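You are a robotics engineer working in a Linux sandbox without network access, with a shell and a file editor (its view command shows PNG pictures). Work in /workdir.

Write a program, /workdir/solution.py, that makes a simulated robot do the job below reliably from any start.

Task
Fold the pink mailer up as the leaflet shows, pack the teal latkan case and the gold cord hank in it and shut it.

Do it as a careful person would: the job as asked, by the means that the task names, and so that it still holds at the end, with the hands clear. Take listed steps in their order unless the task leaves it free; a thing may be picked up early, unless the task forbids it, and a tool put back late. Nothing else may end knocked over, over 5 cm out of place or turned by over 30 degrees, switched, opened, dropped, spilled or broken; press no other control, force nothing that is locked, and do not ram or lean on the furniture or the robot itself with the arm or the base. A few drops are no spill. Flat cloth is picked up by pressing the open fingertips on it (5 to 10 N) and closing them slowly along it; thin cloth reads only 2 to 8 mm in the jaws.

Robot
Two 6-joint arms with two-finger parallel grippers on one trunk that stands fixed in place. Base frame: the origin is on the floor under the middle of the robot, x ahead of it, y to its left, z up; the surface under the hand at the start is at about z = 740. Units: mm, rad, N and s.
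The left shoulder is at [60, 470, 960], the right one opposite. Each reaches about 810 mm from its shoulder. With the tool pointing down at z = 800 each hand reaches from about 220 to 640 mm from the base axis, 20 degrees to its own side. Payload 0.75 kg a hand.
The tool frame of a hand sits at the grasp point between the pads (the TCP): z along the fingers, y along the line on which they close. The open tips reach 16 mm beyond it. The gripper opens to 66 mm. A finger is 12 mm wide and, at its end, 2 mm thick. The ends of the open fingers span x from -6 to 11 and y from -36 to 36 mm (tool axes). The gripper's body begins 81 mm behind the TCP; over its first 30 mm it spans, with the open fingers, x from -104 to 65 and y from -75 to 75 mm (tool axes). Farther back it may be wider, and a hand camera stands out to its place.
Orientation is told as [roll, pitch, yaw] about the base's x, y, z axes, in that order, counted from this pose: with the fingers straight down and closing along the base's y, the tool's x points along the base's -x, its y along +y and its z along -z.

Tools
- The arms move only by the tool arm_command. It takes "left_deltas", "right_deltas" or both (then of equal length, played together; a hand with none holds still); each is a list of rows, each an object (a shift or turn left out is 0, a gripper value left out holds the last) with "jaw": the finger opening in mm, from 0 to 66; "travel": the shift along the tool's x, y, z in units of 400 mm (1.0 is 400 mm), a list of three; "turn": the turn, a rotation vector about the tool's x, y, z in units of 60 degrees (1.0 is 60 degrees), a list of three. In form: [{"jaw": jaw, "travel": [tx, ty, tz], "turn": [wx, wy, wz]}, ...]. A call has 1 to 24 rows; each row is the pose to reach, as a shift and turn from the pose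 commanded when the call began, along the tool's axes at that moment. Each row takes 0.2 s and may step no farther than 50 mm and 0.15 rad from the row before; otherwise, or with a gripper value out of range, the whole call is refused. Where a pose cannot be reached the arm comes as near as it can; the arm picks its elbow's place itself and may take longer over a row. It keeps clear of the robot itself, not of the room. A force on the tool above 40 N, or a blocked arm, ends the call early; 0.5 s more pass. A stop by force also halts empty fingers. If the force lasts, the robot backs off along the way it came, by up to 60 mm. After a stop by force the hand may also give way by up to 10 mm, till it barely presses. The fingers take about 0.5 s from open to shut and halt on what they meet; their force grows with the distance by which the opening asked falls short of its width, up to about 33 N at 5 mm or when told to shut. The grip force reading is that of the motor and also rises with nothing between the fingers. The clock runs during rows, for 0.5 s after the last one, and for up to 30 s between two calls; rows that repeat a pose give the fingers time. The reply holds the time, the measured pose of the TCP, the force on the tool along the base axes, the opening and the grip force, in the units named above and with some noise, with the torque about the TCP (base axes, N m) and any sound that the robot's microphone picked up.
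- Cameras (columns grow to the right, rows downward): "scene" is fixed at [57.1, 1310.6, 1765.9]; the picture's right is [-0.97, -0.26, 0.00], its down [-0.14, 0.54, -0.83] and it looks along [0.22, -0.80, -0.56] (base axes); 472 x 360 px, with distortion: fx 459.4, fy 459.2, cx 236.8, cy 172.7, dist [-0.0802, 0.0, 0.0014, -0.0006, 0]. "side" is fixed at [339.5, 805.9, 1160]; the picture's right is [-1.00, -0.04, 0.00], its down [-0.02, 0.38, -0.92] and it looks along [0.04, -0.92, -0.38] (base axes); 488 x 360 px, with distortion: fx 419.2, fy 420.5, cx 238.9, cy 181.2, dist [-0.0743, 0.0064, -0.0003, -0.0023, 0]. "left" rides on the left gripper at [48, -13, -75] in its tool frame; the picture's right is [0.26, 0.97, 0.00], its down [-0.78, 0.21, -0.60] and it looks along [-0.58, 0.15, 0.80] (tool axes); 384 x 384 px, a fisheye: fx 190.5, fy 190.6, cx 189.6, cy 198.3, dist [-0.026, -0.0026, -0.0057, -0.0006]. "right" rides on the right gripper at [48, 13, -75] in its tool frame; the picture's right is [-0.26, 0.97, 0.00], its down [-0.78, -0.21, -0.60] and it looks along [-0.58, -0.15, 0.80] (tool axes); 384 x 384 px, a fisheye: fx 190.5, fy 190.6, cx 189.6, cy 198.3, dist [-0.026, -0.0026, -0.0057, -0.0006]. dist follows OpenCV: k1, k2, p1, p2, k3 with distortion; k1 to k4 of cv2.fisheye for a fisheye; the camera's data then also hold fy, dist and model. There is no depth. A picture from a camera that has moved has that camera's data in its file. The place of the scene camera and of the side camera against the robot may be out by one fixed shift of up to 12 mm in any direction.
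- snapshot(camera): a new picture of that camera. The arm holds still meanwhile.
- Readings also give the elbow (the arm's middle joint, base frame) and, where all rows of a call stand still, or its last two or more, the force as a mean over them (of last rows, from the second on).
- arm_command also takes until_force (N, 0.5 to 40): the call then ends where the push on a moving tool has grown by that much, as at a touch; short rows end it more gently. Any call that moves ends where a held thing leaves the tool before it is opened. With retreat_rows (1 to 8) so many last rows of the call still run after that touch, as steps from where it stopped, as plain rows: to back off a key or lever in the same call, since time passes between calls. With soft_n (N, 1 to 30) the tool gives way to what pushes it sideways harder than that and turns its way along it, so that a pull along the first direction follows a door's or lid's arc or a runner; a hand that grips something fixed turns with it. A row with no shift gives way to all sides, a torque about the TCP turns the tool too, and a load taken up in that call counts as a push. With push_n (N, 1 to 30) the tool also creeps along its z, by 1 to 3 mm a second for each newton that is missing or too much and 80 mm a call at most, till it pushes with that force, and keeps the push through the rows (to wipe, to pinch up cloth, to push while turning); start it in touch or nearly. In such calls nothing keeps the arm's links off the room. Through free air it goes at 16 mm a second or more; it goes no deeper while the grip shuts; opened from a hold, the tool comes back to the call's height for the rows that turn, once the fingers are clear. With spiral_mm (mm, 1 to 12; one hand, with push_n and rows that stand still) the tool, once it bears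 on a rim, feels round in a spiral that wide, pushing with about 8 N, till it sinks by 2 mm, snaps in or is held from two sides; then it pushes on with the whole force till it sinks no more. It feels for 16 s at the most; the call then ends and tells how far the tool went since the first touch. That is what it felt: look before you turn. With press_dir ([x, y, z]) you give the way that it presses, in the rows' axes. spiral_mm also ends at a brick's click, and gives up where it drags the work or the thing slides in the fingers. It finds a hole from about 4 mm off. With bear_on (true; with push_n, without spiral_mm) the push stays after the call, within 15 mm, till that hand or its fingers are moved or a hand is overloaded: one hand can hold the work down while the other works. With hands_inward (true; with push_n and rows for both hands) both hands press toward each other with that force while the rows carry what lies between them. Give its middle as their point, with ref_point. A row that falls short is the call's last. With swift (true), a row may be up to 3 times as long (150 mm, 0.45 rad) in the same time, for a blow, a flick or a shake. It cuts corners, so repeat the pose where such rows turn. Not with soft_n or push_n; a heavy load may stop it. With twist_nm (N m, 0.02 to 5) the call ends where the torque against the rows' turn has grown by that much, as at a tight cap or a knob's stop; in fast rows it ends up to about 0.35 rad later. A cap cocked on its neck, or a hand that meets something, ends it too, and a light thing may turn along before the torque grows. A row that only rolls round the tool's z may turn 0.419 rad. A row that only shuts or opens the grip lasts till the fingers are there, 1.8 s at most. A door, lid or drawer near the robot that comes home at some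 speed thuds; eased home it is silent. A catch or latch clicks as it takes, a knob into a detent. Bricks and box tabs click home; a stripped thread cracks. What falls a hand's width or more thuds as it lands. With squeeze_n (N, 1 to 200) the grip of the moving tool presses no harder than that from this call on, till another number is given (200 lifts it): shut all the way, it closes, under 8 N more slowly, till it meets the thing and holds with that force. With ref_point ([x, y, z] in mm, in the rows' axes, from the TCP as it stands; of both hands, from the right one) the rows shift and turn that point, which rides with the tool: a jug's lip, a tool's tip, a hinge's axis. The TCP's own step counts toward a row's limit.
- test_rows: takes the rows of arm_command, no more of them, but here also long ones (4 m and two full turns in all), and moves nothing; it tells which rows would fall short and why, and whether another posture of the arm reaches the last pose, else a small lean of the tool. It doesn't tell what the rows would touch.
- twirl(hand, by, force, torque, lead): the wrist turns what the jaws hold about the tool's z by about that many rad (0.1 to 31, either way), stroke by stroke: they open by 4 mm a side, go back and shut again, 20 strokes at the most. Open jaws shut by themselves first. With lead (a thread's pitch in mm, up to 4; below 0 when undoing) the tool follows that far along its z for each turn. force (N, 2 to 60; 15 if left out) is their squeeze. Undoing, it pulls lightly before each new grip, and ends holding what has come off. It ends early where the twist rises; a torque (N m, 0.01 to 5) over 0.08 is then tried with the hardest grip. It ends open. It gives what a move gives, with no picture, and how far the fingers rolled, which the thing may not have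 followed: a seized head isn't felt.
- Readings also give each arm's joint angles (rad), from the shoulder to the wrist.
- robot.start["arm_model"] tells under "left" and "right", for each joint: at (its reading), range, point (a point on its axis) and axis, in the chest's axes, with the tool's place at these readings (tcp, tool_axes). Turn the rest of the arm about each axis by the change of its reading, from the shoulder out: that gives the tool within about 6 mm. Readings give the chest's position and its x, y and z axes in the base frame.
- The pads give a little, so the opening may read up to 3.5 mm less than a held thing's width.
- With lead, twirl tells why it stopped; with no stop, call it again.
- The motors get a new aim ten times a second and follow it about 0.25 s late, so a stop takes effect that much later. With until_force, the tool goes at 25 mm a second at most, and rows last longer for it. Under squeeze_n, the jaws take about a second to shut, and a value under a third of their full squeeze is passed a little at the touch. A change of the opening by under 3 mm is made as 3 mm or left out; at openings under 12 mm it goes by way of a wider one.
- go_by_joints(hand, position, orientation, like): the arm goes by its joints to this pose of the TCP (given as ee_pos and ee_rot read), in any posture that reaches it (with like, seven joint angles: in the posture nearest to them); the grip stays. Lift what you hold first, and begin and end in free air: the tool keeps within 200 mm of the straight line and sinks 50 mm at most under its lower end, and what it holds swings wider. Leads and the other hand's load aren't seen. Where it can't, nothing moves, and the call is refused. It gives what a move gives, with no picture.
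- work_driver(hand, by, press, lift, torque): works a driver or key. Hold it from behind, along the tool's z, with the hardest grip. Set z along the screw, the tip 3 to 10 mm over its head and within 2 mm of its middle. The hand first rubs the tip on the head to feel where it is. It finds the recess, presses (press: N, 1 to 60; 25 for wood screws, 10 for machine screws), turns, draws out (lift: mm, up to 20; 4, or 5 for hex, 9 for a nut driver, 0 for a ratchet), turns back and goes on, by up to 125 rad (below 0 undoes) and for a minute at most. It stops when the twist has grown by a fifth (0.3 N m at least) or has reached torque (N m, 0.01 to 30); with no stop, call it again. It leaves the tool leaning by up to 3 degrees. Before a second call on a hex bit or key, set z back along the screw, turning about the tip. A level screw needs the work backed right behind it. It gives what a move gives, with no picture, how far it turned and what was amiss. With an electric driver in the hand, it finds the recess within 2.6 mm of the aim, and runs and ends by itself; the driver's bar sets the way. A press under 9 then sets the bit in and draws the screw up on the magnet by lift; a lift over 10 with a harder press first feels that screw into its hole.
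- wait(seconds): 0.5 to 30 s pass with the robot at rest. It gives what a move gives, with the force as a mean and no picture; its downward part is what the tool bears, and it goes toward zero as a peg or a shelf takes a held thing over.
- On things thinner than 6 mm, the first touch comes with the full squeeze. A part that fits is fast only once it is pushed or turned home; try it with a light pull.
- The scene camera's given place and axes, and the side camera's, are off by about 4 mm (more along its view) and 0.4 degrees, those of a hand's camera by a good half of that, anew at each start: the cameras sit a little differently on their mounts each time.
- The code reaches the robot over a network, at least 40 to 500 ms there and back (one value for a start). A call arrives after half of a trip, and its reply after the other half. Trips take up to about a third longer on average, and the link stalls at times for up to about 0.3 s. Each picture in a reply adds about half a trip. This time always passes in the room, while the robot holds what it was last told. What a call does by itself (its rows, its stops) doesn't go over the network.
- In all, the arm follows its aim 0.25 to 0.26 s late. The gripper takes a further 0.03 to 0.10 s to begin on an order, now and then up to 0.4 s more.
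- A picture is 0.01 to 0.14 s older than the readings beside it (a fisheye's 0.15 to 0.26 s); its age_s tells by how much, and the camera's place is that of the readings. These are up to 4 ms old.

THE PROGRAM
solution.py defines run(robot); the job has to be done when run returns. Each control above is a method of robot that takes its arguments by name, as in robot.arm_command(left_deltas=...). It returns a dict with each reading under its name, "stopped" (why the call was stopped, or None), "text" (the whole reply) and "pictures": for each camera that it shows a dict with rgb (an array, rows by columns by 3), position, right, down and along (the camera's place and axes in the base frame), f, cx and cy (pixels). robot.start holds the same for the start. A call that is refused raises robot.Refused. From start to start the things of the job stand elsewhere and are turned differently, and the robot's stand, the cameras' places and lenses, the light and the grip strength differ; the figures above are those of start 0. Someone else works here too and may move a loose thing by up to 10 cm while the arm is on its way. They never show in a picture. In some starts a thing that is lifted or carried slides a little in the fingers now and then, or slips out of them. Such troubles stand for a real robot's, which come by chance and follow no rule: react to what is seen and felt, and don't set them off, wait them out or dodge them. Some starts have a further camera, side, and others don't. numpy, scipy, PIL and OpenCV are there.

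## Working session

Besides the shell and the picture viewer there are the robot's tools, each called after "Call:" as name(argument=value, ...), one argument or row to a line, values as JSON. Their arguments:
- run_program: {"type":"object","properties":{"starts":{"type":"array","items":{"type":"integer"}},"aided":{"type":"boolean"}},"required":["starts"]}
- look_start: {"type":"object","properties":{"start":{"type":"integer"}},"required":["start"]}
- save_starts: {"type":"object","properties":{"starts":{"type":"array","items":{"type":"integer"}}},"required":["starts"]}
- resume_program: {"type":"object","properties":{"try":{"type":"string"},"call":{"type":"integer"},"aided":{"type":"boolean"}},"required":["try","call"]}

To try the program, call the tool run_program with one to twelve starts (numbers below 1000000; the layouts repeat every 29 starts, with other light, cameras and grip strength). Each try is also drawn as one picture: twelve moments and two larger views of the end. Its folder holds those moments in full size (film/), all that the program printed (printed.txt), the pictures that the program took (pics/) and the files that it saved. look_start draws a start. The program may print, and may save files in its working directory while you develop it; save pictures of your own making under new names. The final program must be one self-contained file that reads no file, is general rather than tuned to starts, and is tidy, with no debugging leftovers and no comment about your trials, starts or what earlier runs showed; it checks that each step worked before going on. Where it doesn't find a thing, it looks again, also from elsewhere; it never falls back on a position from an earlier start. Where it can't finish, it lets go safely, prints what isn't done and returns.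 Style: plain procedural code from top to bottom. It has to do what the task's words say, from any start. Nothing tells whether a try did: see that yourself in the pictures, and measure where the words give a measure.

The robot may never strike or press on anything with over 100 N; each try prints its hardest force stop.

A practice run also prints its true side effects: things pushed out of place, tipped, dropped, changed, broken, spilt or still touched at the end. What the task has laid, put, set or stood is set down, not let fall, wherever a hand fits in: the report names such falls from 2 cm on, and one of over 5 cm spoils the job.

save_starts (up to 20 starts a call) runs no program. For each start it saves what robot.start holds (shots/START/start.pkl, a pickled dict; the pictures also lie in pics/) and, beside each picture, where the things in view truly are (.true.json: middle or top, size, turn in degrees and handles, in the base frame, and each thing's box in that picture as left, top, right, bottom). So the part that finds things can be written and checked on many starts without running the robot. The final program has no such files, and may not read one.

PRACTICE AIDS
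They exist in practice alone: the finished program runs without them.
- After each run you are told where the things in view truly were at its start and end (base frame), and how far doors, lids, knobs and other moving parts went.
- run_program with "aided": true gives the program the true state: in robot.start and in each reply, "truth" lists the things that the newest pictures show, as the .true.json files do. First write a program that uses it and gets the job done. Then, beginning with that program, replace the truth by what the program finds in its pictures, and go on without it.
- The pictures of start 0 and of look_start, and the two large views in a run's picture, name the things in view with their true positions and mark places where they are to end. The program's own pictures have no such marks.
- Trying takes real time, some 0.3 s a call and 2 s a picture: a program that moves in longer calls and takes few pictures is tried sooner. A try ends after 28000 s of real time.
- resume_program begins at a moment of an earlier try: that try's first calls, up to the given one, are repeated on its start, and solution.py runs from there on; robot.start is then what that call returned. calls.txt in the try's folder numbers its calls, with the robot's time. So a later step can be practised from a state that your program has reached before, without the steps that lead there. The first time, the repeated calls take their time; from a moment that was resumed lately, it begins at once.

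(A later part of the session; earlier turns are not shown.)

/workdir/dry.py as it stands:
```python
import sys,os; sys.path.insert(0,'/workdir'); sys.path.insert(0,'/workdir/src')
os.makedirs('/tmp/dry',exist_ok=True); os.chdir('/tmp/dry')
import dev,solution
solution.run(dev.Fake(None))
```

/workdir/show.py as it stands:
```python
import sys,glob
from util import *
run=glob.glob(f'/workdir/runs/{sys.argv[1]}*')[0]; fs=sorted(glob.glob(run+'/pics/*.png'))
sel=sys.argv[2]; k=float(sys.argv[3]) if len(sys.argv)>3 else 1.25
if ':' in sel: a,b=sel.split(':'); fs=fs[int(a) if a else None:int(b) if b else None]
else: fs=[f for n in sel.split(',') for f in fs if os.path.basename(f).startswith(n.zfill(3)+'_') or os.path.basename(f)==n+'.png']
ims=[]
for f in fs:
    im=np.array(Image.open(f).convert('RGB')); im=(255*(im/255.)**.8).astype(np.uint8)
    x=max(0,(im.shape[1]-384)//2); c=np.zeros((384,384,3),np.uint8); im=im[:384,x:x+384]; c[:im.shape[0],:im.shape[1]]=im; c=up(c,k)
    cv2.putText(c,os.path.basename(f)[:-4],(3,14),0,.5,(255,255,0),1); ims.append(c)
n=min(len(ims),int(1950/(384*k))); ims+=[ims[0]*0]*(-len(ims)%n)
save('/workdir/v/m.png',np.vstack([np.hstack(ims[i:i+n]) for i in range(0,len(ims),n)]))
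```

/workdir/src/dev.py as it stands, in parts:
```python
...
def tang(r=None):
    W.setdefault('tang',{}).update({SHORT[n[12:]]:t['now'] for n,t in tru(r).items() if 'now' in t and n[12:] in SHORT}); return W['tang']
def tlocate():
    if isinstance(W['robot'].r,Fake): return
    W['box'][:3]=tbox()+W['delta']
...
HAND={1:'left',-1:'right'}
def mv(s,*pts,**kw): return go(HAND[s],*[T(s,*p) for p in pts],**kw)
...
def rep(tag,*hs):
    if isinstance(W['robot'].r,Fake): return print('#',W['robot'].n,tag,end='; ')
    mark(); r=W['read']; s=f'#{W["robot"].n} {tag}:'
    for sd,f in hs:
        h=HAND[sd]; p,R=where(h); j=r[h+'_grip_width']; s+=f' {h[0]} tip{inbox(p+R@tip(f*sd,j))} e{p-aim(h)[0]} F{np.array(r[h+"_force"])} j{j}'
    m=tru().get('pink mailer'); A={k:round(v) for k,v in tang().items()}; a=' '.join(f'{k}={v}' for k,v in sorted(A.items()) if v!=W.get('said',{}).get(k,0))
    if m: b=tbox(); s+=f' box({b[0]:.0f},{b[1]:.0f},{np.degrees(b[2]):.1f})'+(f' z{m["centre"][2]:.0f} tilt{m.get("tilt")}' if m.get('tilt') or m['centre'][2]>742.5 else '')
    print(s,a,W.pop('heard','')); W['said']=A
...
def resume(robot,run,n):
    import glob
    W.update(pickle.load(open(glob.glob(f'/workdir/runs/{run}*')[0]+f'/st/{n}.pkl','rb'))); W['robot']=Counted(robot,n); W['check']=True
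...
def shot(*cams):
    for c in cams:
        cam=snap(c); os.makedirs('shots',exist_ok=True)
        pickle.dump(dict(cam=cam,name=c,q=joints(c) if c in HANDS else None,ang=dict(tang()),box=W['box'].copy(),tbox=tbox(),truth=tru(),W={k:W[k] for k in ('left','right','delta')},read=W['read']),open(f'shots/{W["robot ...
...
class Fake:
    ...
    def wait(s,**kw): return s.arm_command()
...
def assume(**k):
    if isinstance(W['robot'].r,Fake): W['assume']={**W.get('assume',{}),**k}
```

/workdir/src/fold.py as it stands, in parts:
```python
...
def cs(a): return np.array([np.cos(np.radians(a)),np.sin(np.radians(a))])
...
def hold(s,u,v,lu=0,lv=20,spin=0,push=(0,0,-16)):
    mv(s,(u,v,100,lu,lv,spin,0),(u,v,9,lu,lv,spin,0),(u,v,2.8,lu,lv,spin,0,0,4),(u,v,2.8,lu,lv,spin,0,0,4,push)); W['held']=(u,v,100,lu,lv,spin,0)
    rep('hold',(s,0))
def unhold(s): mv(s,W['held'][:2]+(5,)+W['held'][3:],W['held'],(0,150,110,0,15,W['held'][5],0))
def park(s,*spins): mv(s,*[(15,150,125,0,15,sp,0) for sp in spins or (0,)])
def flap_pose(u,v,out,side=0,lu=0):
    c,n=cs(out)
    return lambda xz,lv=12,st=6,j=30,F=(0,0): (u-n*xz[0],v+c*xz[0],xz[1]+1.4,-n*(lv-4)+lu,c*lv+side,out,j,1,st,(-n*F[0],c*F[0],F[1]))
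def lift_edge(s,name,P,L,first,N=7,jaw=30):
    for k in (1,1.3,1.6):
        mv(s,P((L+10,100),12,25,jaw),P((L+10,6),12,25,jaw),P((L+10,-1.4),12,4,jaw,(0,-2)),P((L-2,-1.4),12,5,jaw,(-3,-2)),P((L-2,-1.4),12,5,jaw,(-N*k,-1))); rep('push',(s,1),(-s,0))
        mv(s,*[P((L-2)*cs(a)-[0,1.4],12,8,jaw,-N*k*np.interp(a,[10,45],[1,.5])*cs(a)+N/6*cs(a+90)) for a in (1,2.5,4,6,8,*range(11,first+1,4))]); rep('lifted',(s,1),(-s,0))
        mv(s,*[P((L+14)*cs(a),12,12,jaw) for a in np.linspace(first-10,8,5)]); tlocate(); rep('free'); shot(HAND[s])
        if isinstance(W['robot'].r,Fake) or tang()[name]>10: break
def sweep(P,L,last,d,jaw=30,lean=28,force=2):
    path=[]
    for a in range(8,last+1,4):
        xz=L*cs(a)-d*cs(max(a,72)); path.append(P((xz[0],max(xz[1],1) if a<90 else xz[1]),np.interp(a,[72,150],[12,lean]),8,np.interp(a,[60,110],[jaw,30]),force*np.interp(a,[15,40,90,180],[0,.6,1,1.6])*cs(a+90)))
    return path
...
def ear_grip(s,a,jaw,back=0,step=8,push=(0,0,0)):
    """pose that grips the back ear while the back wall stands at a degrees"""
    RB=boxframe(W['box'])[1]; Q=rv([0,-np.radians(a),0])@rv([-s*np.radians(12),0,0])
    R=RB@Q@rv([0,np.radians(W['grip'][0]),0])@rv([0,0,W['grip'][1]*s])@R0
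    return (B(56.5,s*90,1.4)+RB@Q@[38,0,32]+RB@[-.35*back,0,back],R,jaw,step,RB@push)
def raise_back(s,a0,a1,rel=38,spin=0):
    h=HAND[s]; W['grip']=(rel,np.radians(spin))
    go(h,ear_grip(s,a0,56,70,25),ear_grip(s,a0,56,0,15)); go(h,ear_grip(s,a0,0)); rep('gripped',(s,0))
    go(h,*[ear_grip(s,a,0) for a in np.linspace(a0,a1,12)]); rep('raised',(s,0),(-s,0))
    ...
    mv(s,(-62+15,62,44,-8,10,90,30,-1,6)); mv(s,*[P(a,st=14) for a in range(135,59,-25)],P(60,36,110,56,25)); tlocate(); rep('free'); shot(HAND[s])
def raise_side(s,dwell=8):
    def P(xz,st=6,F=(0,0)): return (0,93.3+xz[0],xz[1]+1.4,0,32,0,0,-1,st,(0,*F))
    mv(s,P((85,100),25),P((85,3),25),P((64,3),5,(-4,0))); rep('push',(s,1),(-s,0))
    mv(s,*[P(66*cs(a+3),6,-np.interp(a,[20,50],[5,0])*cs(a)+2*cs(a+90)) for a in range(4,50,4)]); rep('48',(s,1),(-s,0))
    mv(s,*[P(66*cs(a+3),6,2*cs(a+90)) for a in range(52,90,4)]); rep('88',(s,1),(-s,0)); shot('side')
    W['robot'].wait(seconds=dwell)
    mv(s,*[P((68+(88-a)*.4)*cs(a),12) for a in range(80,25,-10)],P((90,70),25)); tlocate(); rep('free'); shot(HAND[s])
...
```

Call:
resume_program(
  try="027_start18",
  call=142,
  aided=true,
)

```text
start 18: the program ran to its end; ended at 630 s after 31 calls; force stops 0; side effects: order box left front ear is still touched; order box right back ear is still touched; order box right front ear is still touched; picture: runs/028_start18/film.png
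truly, at the start (base frame, mm): pink mailer middle [314.0, 49.0, 741.0], turned -91.0 degrees; teal latkan case middle [396.0, 345.0, 749.0], turned 25.0 degrees; pink mailer inside top [318.0, 49.0, 743.0], turned -91.0 degrees; gold cord hank middle [410.0, -287.0, 748.0], turned -156.0 degrees; pink mailer left back ear middle [404.0, 162.0, 741.0], turned to 0.0 degrees (shut 90.0, open 0.0); pink mailer left outer wall middle [317.0, 174.0, 741.0], turned to -0.0 degrees (shut 90.0, open 0.0); pink mailer left wall top middle [318.0, 209.0, 741.0], turned to 0.0 degrees (shut 90.0, open 0.0); pink mailer left inner wall middle [319.0, 243.0, 741.0], turned to 0.0 degrees (shut 90.0, open 0.0); pink mailer left lid wing middle [492.0, 150.0, 741.0], turned to 0.0 degrees (shut 90.0, open 0.0); pink mailer back wall middle [402.0, 47.0, 741.0], turned to -0.0 degrees (shut 90.0, open 0.0); pink mailer left front ear middle [231.0, 166.0, 741.0], turned to -0.0 degrees (shut 90.0, open 0.0); pink mailer lid middle [489.0, 45.0, 741.0], turned to -0.0 degrees (shut 90.0, open 0.0); pink mailer right outer wall middle [311.0, -76.0, 741.0], turned to -0.0 degrees (shut 90.0, open 0.0); pink mailer right wall top middle [310.0, -111.0, 741.0], turned to 0.0 degrees (shut 90.0, open 0.0); pink mailer right front ear middle [225.0, -64.0, 741.0], turned to -0.0 degrees (shut 90.0, open 0.0); pink mailer right inner wall middle [309.0, -145.0, 741.0], turned to 0.0 degrees (shut 90.0, open 0.0)
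truly, at the end (base frame, mm): pink mailer middle [368.0, -4.0, 742.0], turned -95.0 degrees; teal latkan case middle [396.0, 345.0, 749.0], turned 25.0 degrees; pink mailer inside top [372.0, -4.0, 743.0], turned -95.0 degrees; gold cord hank middle [410.0, -287.0, 748.0], turned -156.0 degrees; pink mailer right back ear middle [394.0, -102.0, 773.0], turned to 78.1 degrees (shut 90.0, open 0.0); pink mailer left front ear middle [337.0, 95.0, 776.0], turned to 76.5 degrees (shut 90.0, open 0.0); pink mailer right outer wall middle [357.0, -128.0, 741.0], turned to 0.1 degrees (shut 90.0, open 0.0); pink mailer left outer wall middle [378.0, 121.0, 742.0], turned to -0.1 degrees (shut 90.0, open 0.0); pink mailer left back ear middle [409.0, 82.0, 774.0], turned to 91.6 degrees (shut 90.0, open 0.0); pink mailer right front ear middle [322.0, -86.0, 776.0], turned to 100.0 degrees (shut 90.0, open 0.0); pink mailer right inner wall middle [354.0, -166.0, 774.0], turned to 81.0 degrees (shut 90.0, open 0.0); pink mailer right wall top middle [354.0, -163.0, 742.0], turned to 9.4 degrees (shut 90.0, open 0.0); pink mailer left wall top middle [381.0, 155.0, 742.0], turned to 6.1 degrees (shut 90.0, open 0.0); pink mailer left inner wall middle [382.0, 168.0, 772.0], turned to 65.8 degrees (shut 90.0, open 0.0); pink mailer right lid wing middle [425.0, -115.0, 859.0], turned to 0.0 degrees (shut 90.0, open 0.0); pink mailer back wall middle [426.0, -9.0, 773.0], turned to 85.5 degrees (shut 90.0, open 0.0)
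truly, parts that move: pink mailer left back ear turns from 90 (shut) to 0 (open) degrees: 0 at the start, 0 to 91.6 on the way, 91.6 at the end; pink mailer left outer wall turns from 90 (shut) to 0 (open) degrees: -0 at the start, -0.3 to 6.9 on the way, -0.1 at the end; pink mailer left wall top turns from 90 (shut) to 0 (open) degrees: 0 at the start, -0.7 to 25.8 on the way, 6.1 at the end; pink mailer left inner wall turns from 90 (shut) to 0 (open) degrees: 0 at the start, 0 to 154.1 on the way, 65.8 at the end; pink mailer left lid wing turns from 90 (shut) to 0 (open) degrees: 0 at the start, 0 to 0 on the way, 0 at the end; pink mailer back wall turns from 90 (shut) to 0 (open) degrees: -0 at the start, -0 to 86.2 on the way, 85.5 at the end; pink mailer left front ear turns from 90 (shut) to 0 (open) degrees: -0 at the start, -5.5 to 172 on the way, 76.5 at the end; pink mailer lid turns from 90 (shut) to 0 (open) degrees: -0 at the start, -0.8 to -0 on the way, -0.8 at the end
#144 hold: r tip[-1.4 10.   2.6] e[-1.4  0.1 -0.2] F[ 2.3  0.5 26.7] j0.0 box(371,0,-3.1)  
#145 push: l tip[  5.2 164.3   4.3] e[5.2 6.7 0. ] F[-5.4 17.   8.7] j0.0 r tip[-1.5  9.7  2.1] e[-1.6 -0.3 -0.7] F[ 2.   0.9 27. ] j0.0 box(371,0,-3.1) innerL=132 
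#146 48: l tip[ -0.3 133.7  52.7] e[-0.2 -1.1  0. ] F[-0.6  1.4 -2.3] j0.0 r tip[-2.7 10.   1.6] e[-2.7  0.  -1.2] F[ 2.2  1.  24.7] j0.0 box(371,0,-3.1) innerL=110 outerL=3 topL=13 
#147 88: l tip[-1.5 90.  67.3] e[-1.5 -2.1 -0.1] F[-4.   2.6  1.2] j0.0 r tip[-2.4  9.8  1.5] e[-2.4 -0.2 -1.3] F[-0.3 -1.5 20.3] j0.0 box(371,0,-3.1) innerL=84 outerL=1 topL=10 
#150 free: box(371,0,-3.1) innerL=67 outerL=0 topL=6 
#156 hold: l tip[-21.   51.1   2.9] e[-1.   1.1  0.1] F[ 1.  -1.1 24.5] j0.0 box(371,0,-3.1)  

   near at #157 of 3 rows: {'l fing-front': (0, 2)}
#159 gripped: r tip[ 71.5 -93.4  29. ] e[ 1.8  0.6 -2. ] F[-0.8 -0.1  3.8] j1.8 box(371,-2,-3.6) back=28 bearR=79 

   near at #160 of 12 rows: {'hands rail': (10, 11), 'r fing-fearR': (0, 11)}
#160 raised: r tip[ 39.  -94.8  28. ] e[ 1.7 -0.7  0.5] F[2.1 0.  4.1] j1.8 l tip[-22.6  51.    5.1] e[-2.6  1.1  2.3] F[ 0.1  0.2 14.6] j0.0 box(370,-3,-4.7) back=86 bearR=78 

   near at #162 of 2 rows: {'hands rail': (10, 0)}

   near at #163 of 13 rows: {'hands rail': (9, 0)}
#163 off: r tip[ 38.4 -95.9  27.4] e[ 1.  -1.8 -0.2] F[ 4.   3.2 14.1] j1.8 box(369,-3,-5.0) front=79 lid=-1 

   near at #164 of 14 rows: {'l fing-innerL': (-2, 13)}
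#164 straddle: l tip[-26.2 124.5  35.4] e[ 1.6 -0.4  0.9] F[-1.8  3.5  2.6] j49.8 box(368,-4,-5.0) innerL=63 topL=5 
#166 upright: l tip[-28.1  93.   49.4] e[-0.3 -2.   1.9] F[-3.   2.6  0.9] j49.8 r tip[ 38.4 -96.   28.1] e[ 0.9 -1.8  0.5] F[ 3.8  1.6 14.4] j1.8 box(368,-4,-5.0) innerL=66 

   near at #168 of 8 rows: {'l q4': (0.27, 3)}
#168 half: l tip[-28.6  91.5  40.3] e[-0.8 -3.   1. ] F[-2.5  3.7  0.8] j46.8 r tip[ 38.1 -96.7  27.6] e[ 0.5 -2.5  0. ] F[ 1.6  1.2 14. ] j1.8 box(368,-4,-5.0)  
#169 down: l tip[-28.3  91.9  29.5] e[-0.5 -2.7  1.1] F[-2.4  3.1  0.1] j19.8 r tip[ 37.9 -96.3  27.5] e[ 0.4 -2.1 -0.1] F[ 3.3  2.1 14.8] j1.8 box(368,-4,-5.0) topL=6 
#171 pinch: l tip[-28.3  97.6  24. ] e[-0.2  2.2 -4.4] F[ 2.9 -5.7  0.4] j5.1 r tip[ 38.  -96.   28.5] e[ 0.6 -1.8  0.9] F[ 2.8  1.9 15.1] j1.8 box(368,-4,-5.0) fearL=77
```

```bash
cd /workdir && sed -n 113,123p runs/027_start18/calls.txt && python3 - <<'E'
s=open('/workdir/src/fold.py').read()
a=s.index('def raise_side')
new='''def stand_side(s,u=0,lu=0,top=74,dwell=6):
    k='RL'[s>0]; P=flap_pose(u,160,0); lift_edge(s,'inner'+k,P,63,60,8)
    path=sweep(P,63,76,24); mv(s,*path[::2],path[-1]); g=path[-1]; assume(**{'inner'+k:78})
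    mv(s,*[g[:6]+(j,)+g[7:9] for j in (22,14,6,0,0,0)]); rep('gripped',(s,0))
    def G(a,jaw=0,out=0,F=1):
        t=a/top; lv=12-36*t; xz=69*cs(a+1)+(37+out)*cs(90-lv)
        return (u,93.3+xz[0],xz[1]+1.4,lu*min(1,2*t),lv,0,jaw,0,8+out,(0,*(F*(2.5*cs(a+90)-4*t*cs(a)))))
    mv(s,*[G(a) for a in np.linspace(0,top,12)]); rep('raised',(s,0),(-s,0)); shot('side'); assume(**{'inner'+k:40,'outer'+k:40})
    W['robot'].wait(seconds=dwell)
    mv(s,*[G(a,0,0,0) for a in np.linspace(top,42,5)],G(42,36,0,0),G(42,36,45,0)); tlocate(); rep('free'); shot(HAND[s])
def roll_side(s,a0,u=-28,lu=-15):
    def P(xz,lv,jaw,st=6,F=0,f=1): return (u,93.3+xz[0],xz[1]+1.4,np.interp(lv,[15,33],[lu,-11]),lv,0,jaw,f,st,(0,-F,0))
    def L(a,r): return r*cs(a)+2*cs(a-90)
    C=69*cs(a0+1)
    mv(s,P(C+[50,70],45,50,25,0,-1),P(C+[40,36],45,50,20,0,-1),*[P(C+40*cs(b),45,50,8,0,-1) for b in range(70,156,12)]); rep('straddle',(s,1)); shot('side')
    mv(s,*[P(L(a,np.interp(a,[a0,90],[56,46])),45,50,6,3*(a-a0)/(90-a0)) for a in np.linspace(a0,90,12)]); rep('upright',(s,1),(-s,0)); shot('side')
    mv(s,*[P((1.5,z),lv,j,6,2) for z,lv,j in ((45,38,52),(43,30,52),(41,22,51),(38,15,47))]); rep('half',(s,1),(-s,0))
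    mv(s,*[P((1.5,z),lv,j,6,2) for z,lv,j in ((35,10,41),(32,6,34),(29,3,27),(27,0,20))]); rep('down',(s,1),(-s,0)); shot('side')
    mv(s,*[P((1.5,27),0,j) for j in (14,8,4,4,4)]); rep('pinch',(s,1),(-s,0)); shot('side',HAND[s])
'''
open('/workdir/src/fold.py','w').write(s[:a]+new)
E
cat > solution.py <<'E'
import sys; sys.path.insert(0,'/workdir/src')
from fold import *
def run(robot):
    resume(robot,'027',120)
    park(1); hold(-1,0,45,0,20,0,(0,-3,-20)); stand_side(1); unhold(-1)
    if tang()['outerL']<20 and not isinstance(robot,Fake): return
    park(-1,0,-90,-179); mv(1,(-15,150,150,0,5,0,0),(-15,50,130,0,0,0,0))
    hold(1,-20,52,0,0,0,(0,0,-14)); mv(1,(-20,52,2.8,-17,2,0,0,0,4,(-2,0,-14))); raise_back(-1,30,92,52,-179); assume(back=88); shot('side')
    go('right',ear_grip(-1,92,0,0,8,(0,0,-8))); mv(1,(-18,52,8,-17,2,0,0),(-18,52,130,-17,2,0,0),(-25,190,135,-10,15,0,0)); rep('off',(-1,0))
    roll_side(1,40)
E
python3 dry.py | grep near
```

```text
113 469.2 s arm_command
114 469.6 s snapshot
115 471.3 s arm_command
116 474.8 s arm_command
117 479.0 s arm_command
118 479.6 s snapshot
119 480.3 s snapshot
120 480.9 s snapshot
121 482.3 s arm_command
122 486.7 s arm_command
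123 490.4 s arm_command
   near at #122 of 15 rows: {'r fing-fearR': (-4, 10)}
   near at #134 of 13 rows: {'r fing-fearR': (-3, 0)}
   near at #139 of 3 rows: {'l fing-front': (0, 2)}
   near at #142 of 12 rows: {'hands rail': (10, 11), 'r fing-fearR': (0, 11)}
   near at #144 of 2 rows: {'hands rail': (10, 0), 'r fing-fearR': (0, 1)}
   near at #145 of 14 rows: {'hands rail': (11, 0)}
   near at #149 of 13 rows: {'l fing-innerL': (-8, 12)}
   near at #151 of 8 rows: {'l q4': (0.27, 3), 'l fing-innerL': (-10, 2)}
```

```bash
cd /workdir && sed -i "s/hold(-1,0,45,0,20,0/hold(-1,4,36,0,18,0/" solution.py && python3 dry.py | grep near
```

```text
   near at #122 of 15 rows: {'r fing-fearR': (-1, 10)}
   near at #134 of 13 rows: {'r fing-fearR': (0, 2)}
   near at #139 of 3 rows: {'l fing-front': (0, 2)}
   near at #142 of 12 rows: {'hands rail': (10, 11), 'r fing-fearR': (0, 11)}
   near at #144 of 2 rows: {'hands rail': (10, 0), 'r fing-fearR': (0, 1)}
   near at #145 of 14 rows: {'hands rail': (11, 0)}
   near at #149 of 13 rows: {'l fing-innerL': (-8, 12)}
   near at #151 of 8 rows: {'l q4': (0.27, 3), 'l fing-innerL': (-10, 2)}
```

```bash
cd /workdir && sed -i "s/hold(-1,4,36,0,18,0/hold(-1,12,34,0,18,0/" solution.py && python3 dry.py | grep near | head -3
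```

```text
   near at #139 of 3 rows: {'l fing-front': (0, 2)}
   near at #142 of 12 rows: {'hands rail': (10, 11), 'r fing-fearR': (0, 11)}
   near at #144 of 2 rows: {'hands rail': (10, 0), 'r fing-fearR': (0, 1)}
```

Call:
resume_program(
  try="027_start18",
  call=120,
  aided=true,
)

```text
start 18: the program ran to its end; ended at 577 s after 36 calls; force stops 0; side effects: order box right back ear is still touched; order box left side is still touched; order box left inner is still touched; order box right front ear is still touched; picture: runs/029_start18/film.png
truly, at the start (base frame, mm): pink mailer middle [314.0, 49.0, 741.0], turned -91.0 degrees; teal latkan case middle [396.0, 345.0, 749.0], turned 25.0 degrees; pink mailer inside top [318.0, 49.0, 743.0], turned -91.0 degrees; gold cord hank middle [410.0, -287.0, 748.0], turned -156.0 degrees; pink mailer left back ear middle [404.0, 162.0, 741.0], turned to 0.0 degrees (shut 90.0, open 0.0); pink mailer left outer wall middle [317.0, 174.0, 741.0], turned to -0.0 degrees (shut 90.0, open 0.0); pink mailer left wall top middle [318.0, 209.0, 741.0], turned to 0.0 degrees (shut 90.0, open 0.0); pink mailer left inner wall middle [319.0, 243.0, 741.0], turned to 0.0 degrees (shut 90.0, open 0.0); pink mailer left lid wing middle [492.0, 150.0, 741.0], turned to 0.0 degrees (shut 90.0, open 0.0); pink mailer back wall middle [402.0, 47.0, 741.0], turned to -0.0 degrees (shut 90.0, open 0.0); pink mailer left front ear middle [231.0, 166.0, 741.0], turned to -0.0 degrees (shut 90.0, open 0.0); pink mailer lid middle [489.0, 45.0, 741.0], turned to -0.0 degrees (shut 90.0, open 0.0); pink mailer right outer wall middle [311.0, -76.0, 741.0], turned to -0.0 degrees (shut 90.0, open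 0.0); pink mailer right wall top middle [310.0, -111.0, 741.0], turned to 0.0 degrees (shut 90.0, open 0.0); pink mailer right front ear middle [225.0, -64.0, 741.0], turned to -0.0 degrees (shut 90.0, open 0.0); pink mailer right inner wall middle [309.0, -145.0, 741.0], turned to 0.0 degrees (shut 90.0, open 0.0)
truly, at the end (base frame, mm): pink mailer middle [363.0, -4.0, 742.0], turned -93.0 degrees; teal latkan case middle [396.0, 345.0, 749.0], turned 25.0 degrees; pink mailer inside top [367.0, -4.0, 743.0], turned -93.0 degrees; gold cord hank middle [410.0, -287.0, 748.0], turned -156.0 degrees; pink mailer right back ear middle [392.0, -100.0, 774.0], turned to 78.7 degrees (shut 90.0, open 0.0); pink mailer left front ear middle [331.0, 88.0, 776.0], turned to 90.0 degrees (shut 90.0, open 0.0); pink mailer left inner wall middle [368.0, 83.0, 777.0], turned to 122.4 degrees (shut 90.0, open 0.0); pink mailer left outer wall middle [368.0, 89.0, 773.0], turned to 90.5 degrees (shut 90.0, open 0.0); pink mailer left wall top middle [368.0, 86.0, 807.0], turned to 56.3 degrees (shut 90.0, open 0.0); pink mailer right outer wall middle [356.0, -128.0, 742.0], turned to 0.1 degrees (shut 90.0, open 0.0); pink mailer left back ear middle [402.0, 84.0, 774.0], turned to 90.0 degrees (shut 90.0, open 0.0); pink mailer right front ear middle [321.0, -87.0, 775.0], turned to 99.0 degrees (shut 90.0, open 0.0); pink mailer right wall top middle [354.0, -163.0, 742.0], turned to 0.1 degrees (shut 90.0, open 0.0); pink mailer right lid wing middle [424.0, -112.0, 859.0], turned to 0.0 degrees (shut 90.0, open 0.0); pink mailer front wall middle [301.0, 0.0, 772.0], turned to 80.3 degrees (shut 90.0, open 0.0); pink mailer back wall middle [422.0, -7.0, 773.0], turned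 to 85.4 degrees (shut 90.0, open 0.0)
truly, parts that move: pink mailer left back ear turns from 90 (shut) to 0 (open) degrees: 0 at the start, 0 to 109.7 on the way, 90 at the end; pink mailer left outer wall turns from 90 (shut) to 0 (open) degrees: -0 at the start, -0 to 91.5 on the way, 90.5 at the end; pink mailer left wall top turns from 90 (shut) to 0 (open) degrees: 0 at the start, -0.6 to 56.3 on the way, 56.3 at the end; pink mailer left inner wall turns from 90 (shut) to 0 (open) degrees: 0 at the start, 0 to 125.8 on the way, 122.4 at the end; pink mailer left lid wing turns from 90 (shut) to 0 (open) degrees: 0 at the start, 0 to 0 on the way, 0 at the end; pink mailer back wall turns from 90 (shut) to 0 (open) degrees: -0 at the start, -0 to 86.1 on the way, 85.4 at the end; pink mailer left front ear turns from 90 (shut) to 0 (open) degrees: -0 at the start, -5.5 to 172 on the way, 90 at the end; pink mailer lid turns from 90 (shut) to 0 (open) degrees: -0 at the start, -0.8 to -0 on the way, -0.8 at the end
0.  -33.6   2.2] e[-2.   0.6 -0.6] F[ 0.1 -1.5 26.9] j0.0 box(370,0,-3.1)  
#124 lifted: l tip[  1.3 194.1  53.9] e[1.3 2.2 1.6] F[-1.9  6.1  3.4] j30.6 r tip[ 10.  -33.6   2.2] e[-2.   0.6 -0.6] F[ 2.2  3.2 25.6] j0.0 box(370,0,-3.1) innerL=52 topL=9 
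#125 free: box(370,0,-3.1) innerL=19 topL=-1 
#128 gripped: l tip[ -0.5 168.1  37.2] e[-0.5 -1.3 -2.1] F[ 5.7 -6.3 -1.1] j1.8 box(370,0,-3.1) innerL=56 outerL=8 topL=11 
#129 raised: l tip[-2.6 96.1 92.9] e[-2.5  0.1 -9. ] F[-2.6  7.2 -4.6] j1.8 r tip[  8.3 -32.6   3.2] e[-2.9  1.6  0.5] F[ 1.5  1.4 24.3] j0.0 box(368,0,-1.9) innerL=30 outerL=79 topL=5 
#132 free: box(368,0,-1.9) outerL=44 topL=4 
#138 hold: l tip[-21.5  52.5   2.7] e[-1.6  0.5 -0.1] F[-1.4  0.4 24. ] j0.0 box(368,-0,-2.1) fearR=99 outerL=43 

   near at #139 of 3 rows: {'l fing-front': (0, 2)}
#141 gripped: r tip[ 72.3 -94.6  29.1] e[ 2.5 -0.5 -1.9] F[-3.3 -0.5  5. ] j1.8 box(368,-3,-2.8) back=27 bearR=79 

   near at #142 of 12 rows: {'hands rail': (10, 11), 'r fing-fearR': (0, 11)}
#142 raised: r tip[ 39.  -95.4  30.5] e[ 2.4 -1.3  3.6] F[3.3 0.6 4.8] j1.8 l tip[-22.9  52.5   5.5] e[-2.8  0.6  2.7] F[ 0.3  0.1 14.7] j0.0 box(366,-4,-3.7) back=86 front=79 

   near at #144 of 2 rows: {'hands rail': (10, 0), 'r fing-fearR': (-1, 0)}

   near at #145 of 14 rows: {'hands rail': (11, 0), 'l fing-front': (0, 0)}
#145 off: r tip[ 39.3 -95.8  29.9] e[ 2.7 -1.6  2.9] F[ 4.1  1.4 16.4] j1.8 box(366,-4,-4.0) fearR=100 lid=-1 
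#147 straddle: l tip[-22.4 143.   32.3] e[ 1.5 -1.9  3.3] F[-4.7  4.9  7.3] j50.1 box(366,-4,-4.0) outerL=80 

   near at #149 of 13 rows: {'l fing-innerL': (-5, 12)}
#149 upright: l tip[-27.3  94.1  49.1] e[ 0.7 -1.2  1.8] F[-3.3  6.5  3.9] j50.1 r tip[ 39.  -95.9  30.2] e[ 2.4 -1.8  3.3] F[ 5.2 -0.9 16.1] j1.8 box(365,-4,-3.0) back=85 bearL=105 innerL=53 outerL=91 topL=13 

   near at #151 of 8 rows: {'l q4': (0.25, 3)}
#151 half: l tip[-28.3  91.9  41.7] e[-0.4 -2.8  2.4] F[-2.2  4.1  3.3] j47.1 r tip[ 39.2 -95.8  30.4] e[ 2.6 -1.7  3.4] F[ 2.5  0.5 15.6] j1.8 box(364,-4,-2.9) bearL=110 innerL=99 outerL=92 topL=16 
#152 down: l tip[-26.3  90.4  36.2] e[ 1.3 -4.6  7.9] F[-1.9  5.7  8.7] j20.7 r tip[ 39.  -95.9  30.2] e[ 2.4 -1.8  3.3] F[ 2.4 -0.9 18.2] j1.8 box(364,-5,-3.1) bearL=91 fearL=90 innerL=126 outerL=90 topL=31 
#154 pinch: l tip[-26.7  91.2  32.2] e[ 0.9 -5.8  3.9] F[ 2.6 -8.8 -0.2] j9.0 r tip[ 37.9 -94.9  30.2] e[ 1.3 -0.8  3.3] F[ 2.2  0.9 16.7] j1.8 box(363,-4,-3.1) bearL=90 fearR=99 front=80 innerL=123 topL=54
```

```bash
cd /workdir; tail -3 runs/029_start18/calls.txt; python3 show.py 029 -6: 1.3
```

```text
154 576.0 s arm_command
155 576.4 s snapshot
156 577.1 s snapshot
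```

View /workdir/v/m.png

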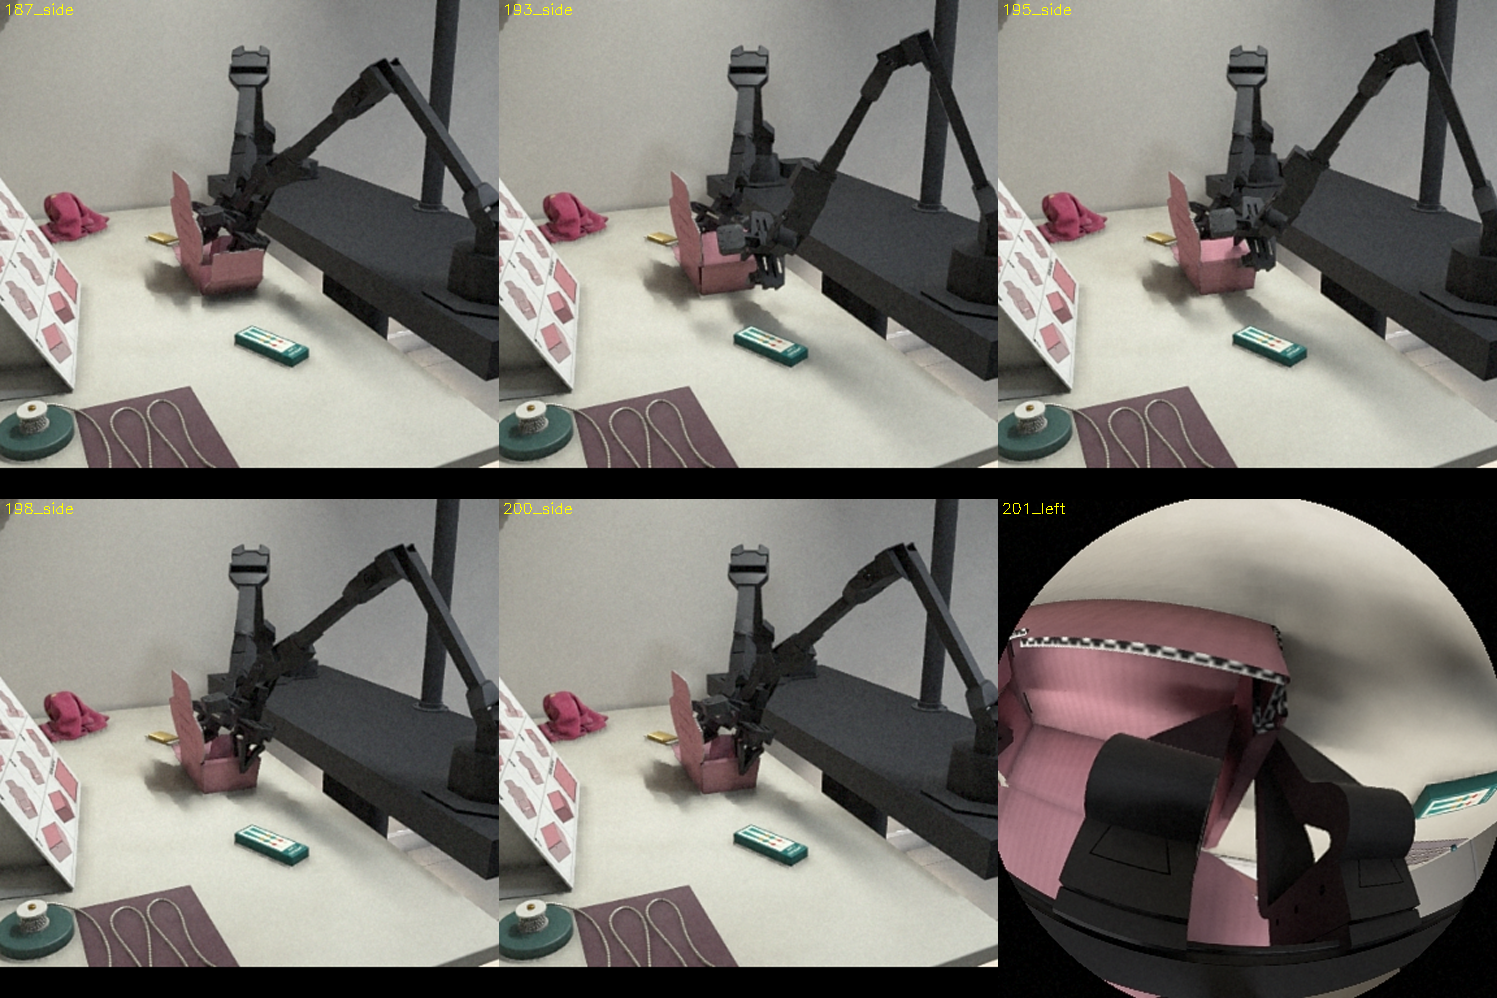

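```bash
cd /workdir && cat > solution.py <<'E'
import sys; sys.path.insert(0,'/workdir/src')
from fold import *
def run(robot):
    resume(robot,'029',156); s=1; u=-25
    def P(xz,lv,jaw,st=6,F=(0,0),f=1): return (u,93.3+xz[0],xz[1]+1.4,np.interp(lv,[15,33],[-15,-11]),lv,0,jaw,f,st,(0,*F))
    mv(s,*[P((-1,z),lv,j,6,(-2,0)) for z,lv,j in ((30,0,18),(38,10,22),(42,22,26),(44,35,28),(45,45,28))]); rep('45',(s,1),(s,-1))
    for F in (10,18,25,31):
        mv(s,P((-1,41),45,26,6,(-2,-F))); W['robot'].wait(seconds=2); rep(f'F{F}',(s,1))
    W['robot'].wait(seconds=10); rep('dwell',(s,1)); shot('side','left'); print(W['last']['text'][:0])
    mv(s,P((-1,43),45,28,6,(-2,0))); rep('off',(s,1))
    mv(s,*[P((-1,z),lv,j,6,(-2,0)) for z,lv,j in ((42,35,28),(40,22,26),(36,10,22),(30,0,18))]); rep('down',(s,1))
    mv(s,*[P((-1,28),0,j) for j in (14,8,4,4,4)]); rep('pinch',(s,1))
    mv(s,P((-1,28),0,4,6,(0,-20))); W['robot'].wait(seconds=2); rep('push',(s,1))
    mv(s,P((-1,28),0,4),P((3,30),0,24),P((8,30),0,40),P((8,30),0,40)); rep('open',(s,1)); shot('side','left')
E
python3 dry.py | grep near
```

```text
   near at #157 of 12 rows: {'l q4': (0.24, 8)}
   near at #170 of 10 rows: {'l q4': (0.24, 2)}
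```

Call:
resume_program(
  try="029_start18",
  call=156,
  aided=true,
)

```text
start 18: the program crashed; ended at 616 s after 14 calls; force stops 0; side effects: order box right back ear is still touched; order box left side is still touched; order box left inner is still touched; picture: runs/030_start18/film.png
truly, at the start (base frame, mm): pink mailer middle [314.0, 49.0, 741.0], turned -91.0 degrees; teal latkan case middle [396.0, 345.0, 749.0], turned 25.0 degrees; pink mailer inside top [318.0, 49.0, 743.0], turned -91.0 degrees; gold cord hank middle [410.0, -287.0, 748.0], turned -156.0 degrees; pink mailer left back ear middle [404.0, 162.0, 741.0], turned to 0.0 degrees (shut 90.0, open 0.0); pink mailer left outer wall middle [317.0, 174.0, 741.0], turned to -0.0 degrees (shut 90.0, open 0.0); pink mailer left wall top middle [318.0, 209.0, 741.0], turned to 0.0 degrees (shut 90.0, open 0.0); pink mailer left inner wall middle [319.0, 243.0, 741.0], turned to 0.0 degrees (shut 90.0, open 0.0); pink mailer left lid wing middle [492.0, 150.0, 741.0], turned to 0.0 degrees (shut 90.0, open 0.0); pink mailer back wall middle [402.0, 47.0, 741.0], turned to -0.0 degrees (shut 90.0, open 0.0); pink mailer left front ear middle [231.0, 166.0, 741.0], turned to -0.0 degrees (shut 90.0, open 0.0); pink mailer lid middle [489.0, 45.0, 741.0], turned to -0.0 degrees (shut 90.0, open 0.0); pink mailer right outer wall middle [311.0, -76.0, 741.0], turned to -0.0 degrees (shut 90.0, open 0.0); pink mailer right wall top middle [310.0, -111.0, 741.0], turned to 0.0 degrees (shut 90.0, open 0.0); pink mailer right front ear middle [225.0, -64.0, 741.0], turned to -0.0 degrees (shut 90.0, open 0.0); pink mailer right inner wall middle [309.0, -145.0,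 741.0], turned to 0.0 degrees (shut 90.0, open 0.0)
truly, at the end (base frame, mm): pink mailer middle [360.0, -4.0, 742.0], turned -92.0 degrees; teal latkan case middle [396.0, 345.0, 749.0], turned 25.0 degrees; pink mailer inside top [364.0, -4.0, 744.0], turned -92.0 degrees; gold cord hank middle [410.0, -287.0, 748.0], turned -156.0 degrees; pink mailer right back ear middle [391.0, -100.0, 773.0], turned to 80.1 degrees (shut 90.0, open 0.0); pink mailer left wall top middle [362.0, 86.0, 809.0], turned to 45.0 degrees (shut 90.0, open 0.0); pink mailer left front ear middle [326.0, 86.0, 777.0], turned to 91.4 degrees (shut 90.0, open 0.0); pink mailer left inner wall middle [362.0, 65.0, 786.0], turned to 98.0 degrees (shut 90.0, open 0.0); pink mailer left outer wall middle [363.0, 89.0, 775.0], turned to 90.2 degrees (shut 90.0, open 0.0); pink mailer right outer wall middle [356.0, -129.0, 742.0], turned to 0.8 degrees (shut 90.0, open 0.0); pink mailer left back ear middle [396.0, 83.0, 775.0], turned to 93.8 degrees (shut 90.0, open 0.0); pink mailer right front ear middle [321.0, -89.0, 775.0], turned to 99.5 degrees (shut 90.0, open 0.0); pink mailer right wall top middle [355.0, -164.0, 742.0], turned to 0.1 degrees (shut 90.0, open 0.0); pink mailer right lid wing middle [422.0, -112.0, 859.0], turned to 0.0 degrees (shut 90.0, open 0.0); pink mailer back wall middle [419.0, -6.0, 774.0], turned to 86.0 degrees (shut 90.0, open 0.0); pink mailer front wall middle [299.0, -3.0, 773.0], turned to 81.6 degrees (shut 90.0, open 0.0)
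truly, parts that move: pink mailer left back ear turns from 90 (shut) to 0 (open) degrees: 0 at the start, 0 to 109.7 on the way, 93.8 at the end; pink mailer left outer wall turns from 90 (shut) to 0 (open) degrees: -0 at the start, -0 to 91.5 on the way, 90.2 at the end; pink mailer left wall top turns from 90 (shut) to 0 (open) degrees: 0 at the start, -0.6 to 61.6 on the way, 45 at the end; pink mailer left inner wall turns from 90 (shut) to 0 (open) degrees: 0 at the start, 0 to 125.8 on the way, 98 at the end; pink mailer left lid wing turns from 90 (shut) to 0 (open) degrees: 0 at the start, 0 to 0 on the way, 0 at the end; pink mailer back wall turns from 90 (shut) to 0 (open) degrees: -0 at the start, -0 to 86.1 on the way, 86 at the end; pink mailer left front ear turns from 90 (shut) to 0 (open) degrees: -0 at the start, -0 to 100.4 on the way, 91.4 at the end; pink mailer lid turns from 90 (shut) to 0 (open) degrees: -0 at the start, -0.8 to -0 on the way, -0.8 at the end

   near at #157 of 12 rows: {'l q4': (0.24, 8)}
#157 45: l tip[-26.4  93.7  43.4] e[-1.3  1.3 -3. ] F[-0.8  1.8  1.7] j27.9 l tip[-28.5  73.8  62.8] e[-1.3  1.3 -3. ] F[-0.8  1.8  1.7] j27.9 box(362,-4,-2.0) back=86 bearL=91 bearR=80 innerL=91 outerR=1 topL=32 
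#159 F10: l tip[-28.3  95.8  37.2] e[-2.8  3.5 -5.2] F[ 1.9 -2.   6.3] j25.8 box(361,-4,-2.0) bearL=92 fearL=89 innerL=100 outerL=88 topL=43 
#161 F18: l tip[-28.4  97.   35.1] e[-2.9  4.1 -6.8] F[ 3.  -8.1 13. ] j27.3 box(361,-4,-2.0) innerL=102 topL=45 
#163 F25: l tip[-29.2  96.7  34.9] e[-3.6  3.7 -6.9] F[ 5.1 -9.1 14.3] j27.6 box(361,-4,-2.0) bearL=91 innerL=100 topL=48 
#165 F31: l tip[-29.5  97.9  32.7] e[-4.   4.1 -8.5] F[  7.2 -11.2  18.3] j29.4 box(361,-4,-2.0) innerL=96 topL=53 
#166 dwell: l tip[-30.2  98.7  32. ] e[-4.6  4.9 -9.2] F[  6.3 -11.2  18.4] j29.4 box(360,-3,-2.0) bearR=79 innerL=90 topL=61 

#169 off: l tip[-29.2  94.8  36.6] e[-3.8  2.  -7.5] F[-3.   5.9 -3.3] j28.8 box(361,-3,-2.0) z743 tilt1 bearR=80 fearL=90 innerL=98 outerL=90 topL=42 

   near at #170 of 10 rows: {'l q4': (0.24, 2)}
STOPPED stopped in row 5 (left hand): the held thing left the tool; the commanded pose is now the measured one
Traceback (most recent call last):
  File "solution.py", line 11, in run
    mv(s,*[P((-1,z),lv,j,6,(-2,0)) for z,lv,j in ((42,35,28),(40,22,26),(36,10,22),(30,0,18))]); rep('down',(s,1))
    ~~^^^^^^^^^^^^^^^^^^^^^^^^^^^^^^^^^^^^^^^^^^^^^^^^^^^^^^^^^^^^^^^^^^^^^^^^^^^^^^^^^^^^^^^^^
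  File "/workdir/src/dev.py", line 32, in mv
    def mv(s,*pts,**kw): return go(HAND[s],*[T(s,*p) for p in pts],**kw)
                                ~~^^^^^^^^^^^^^^^^^^^^^^^^^^^^^^^^^^^^^^
  File "/workdir/src/motion.py", line 63, in go
    def go(h,*pts,step=25,**kw): return play({h:route(h,pts,step)},**kw)
                                        ~~~~^^^^^^^^^^^^^^^^^^^^^^^^^^^^
  File "/workdir/src/motion.py", line 52, in play
    raise Stopped(r['stopped'])
motion.Stopped: stopped in row 5 (left hand): the held thing left the tool; the commanded pose is now the measured one
```

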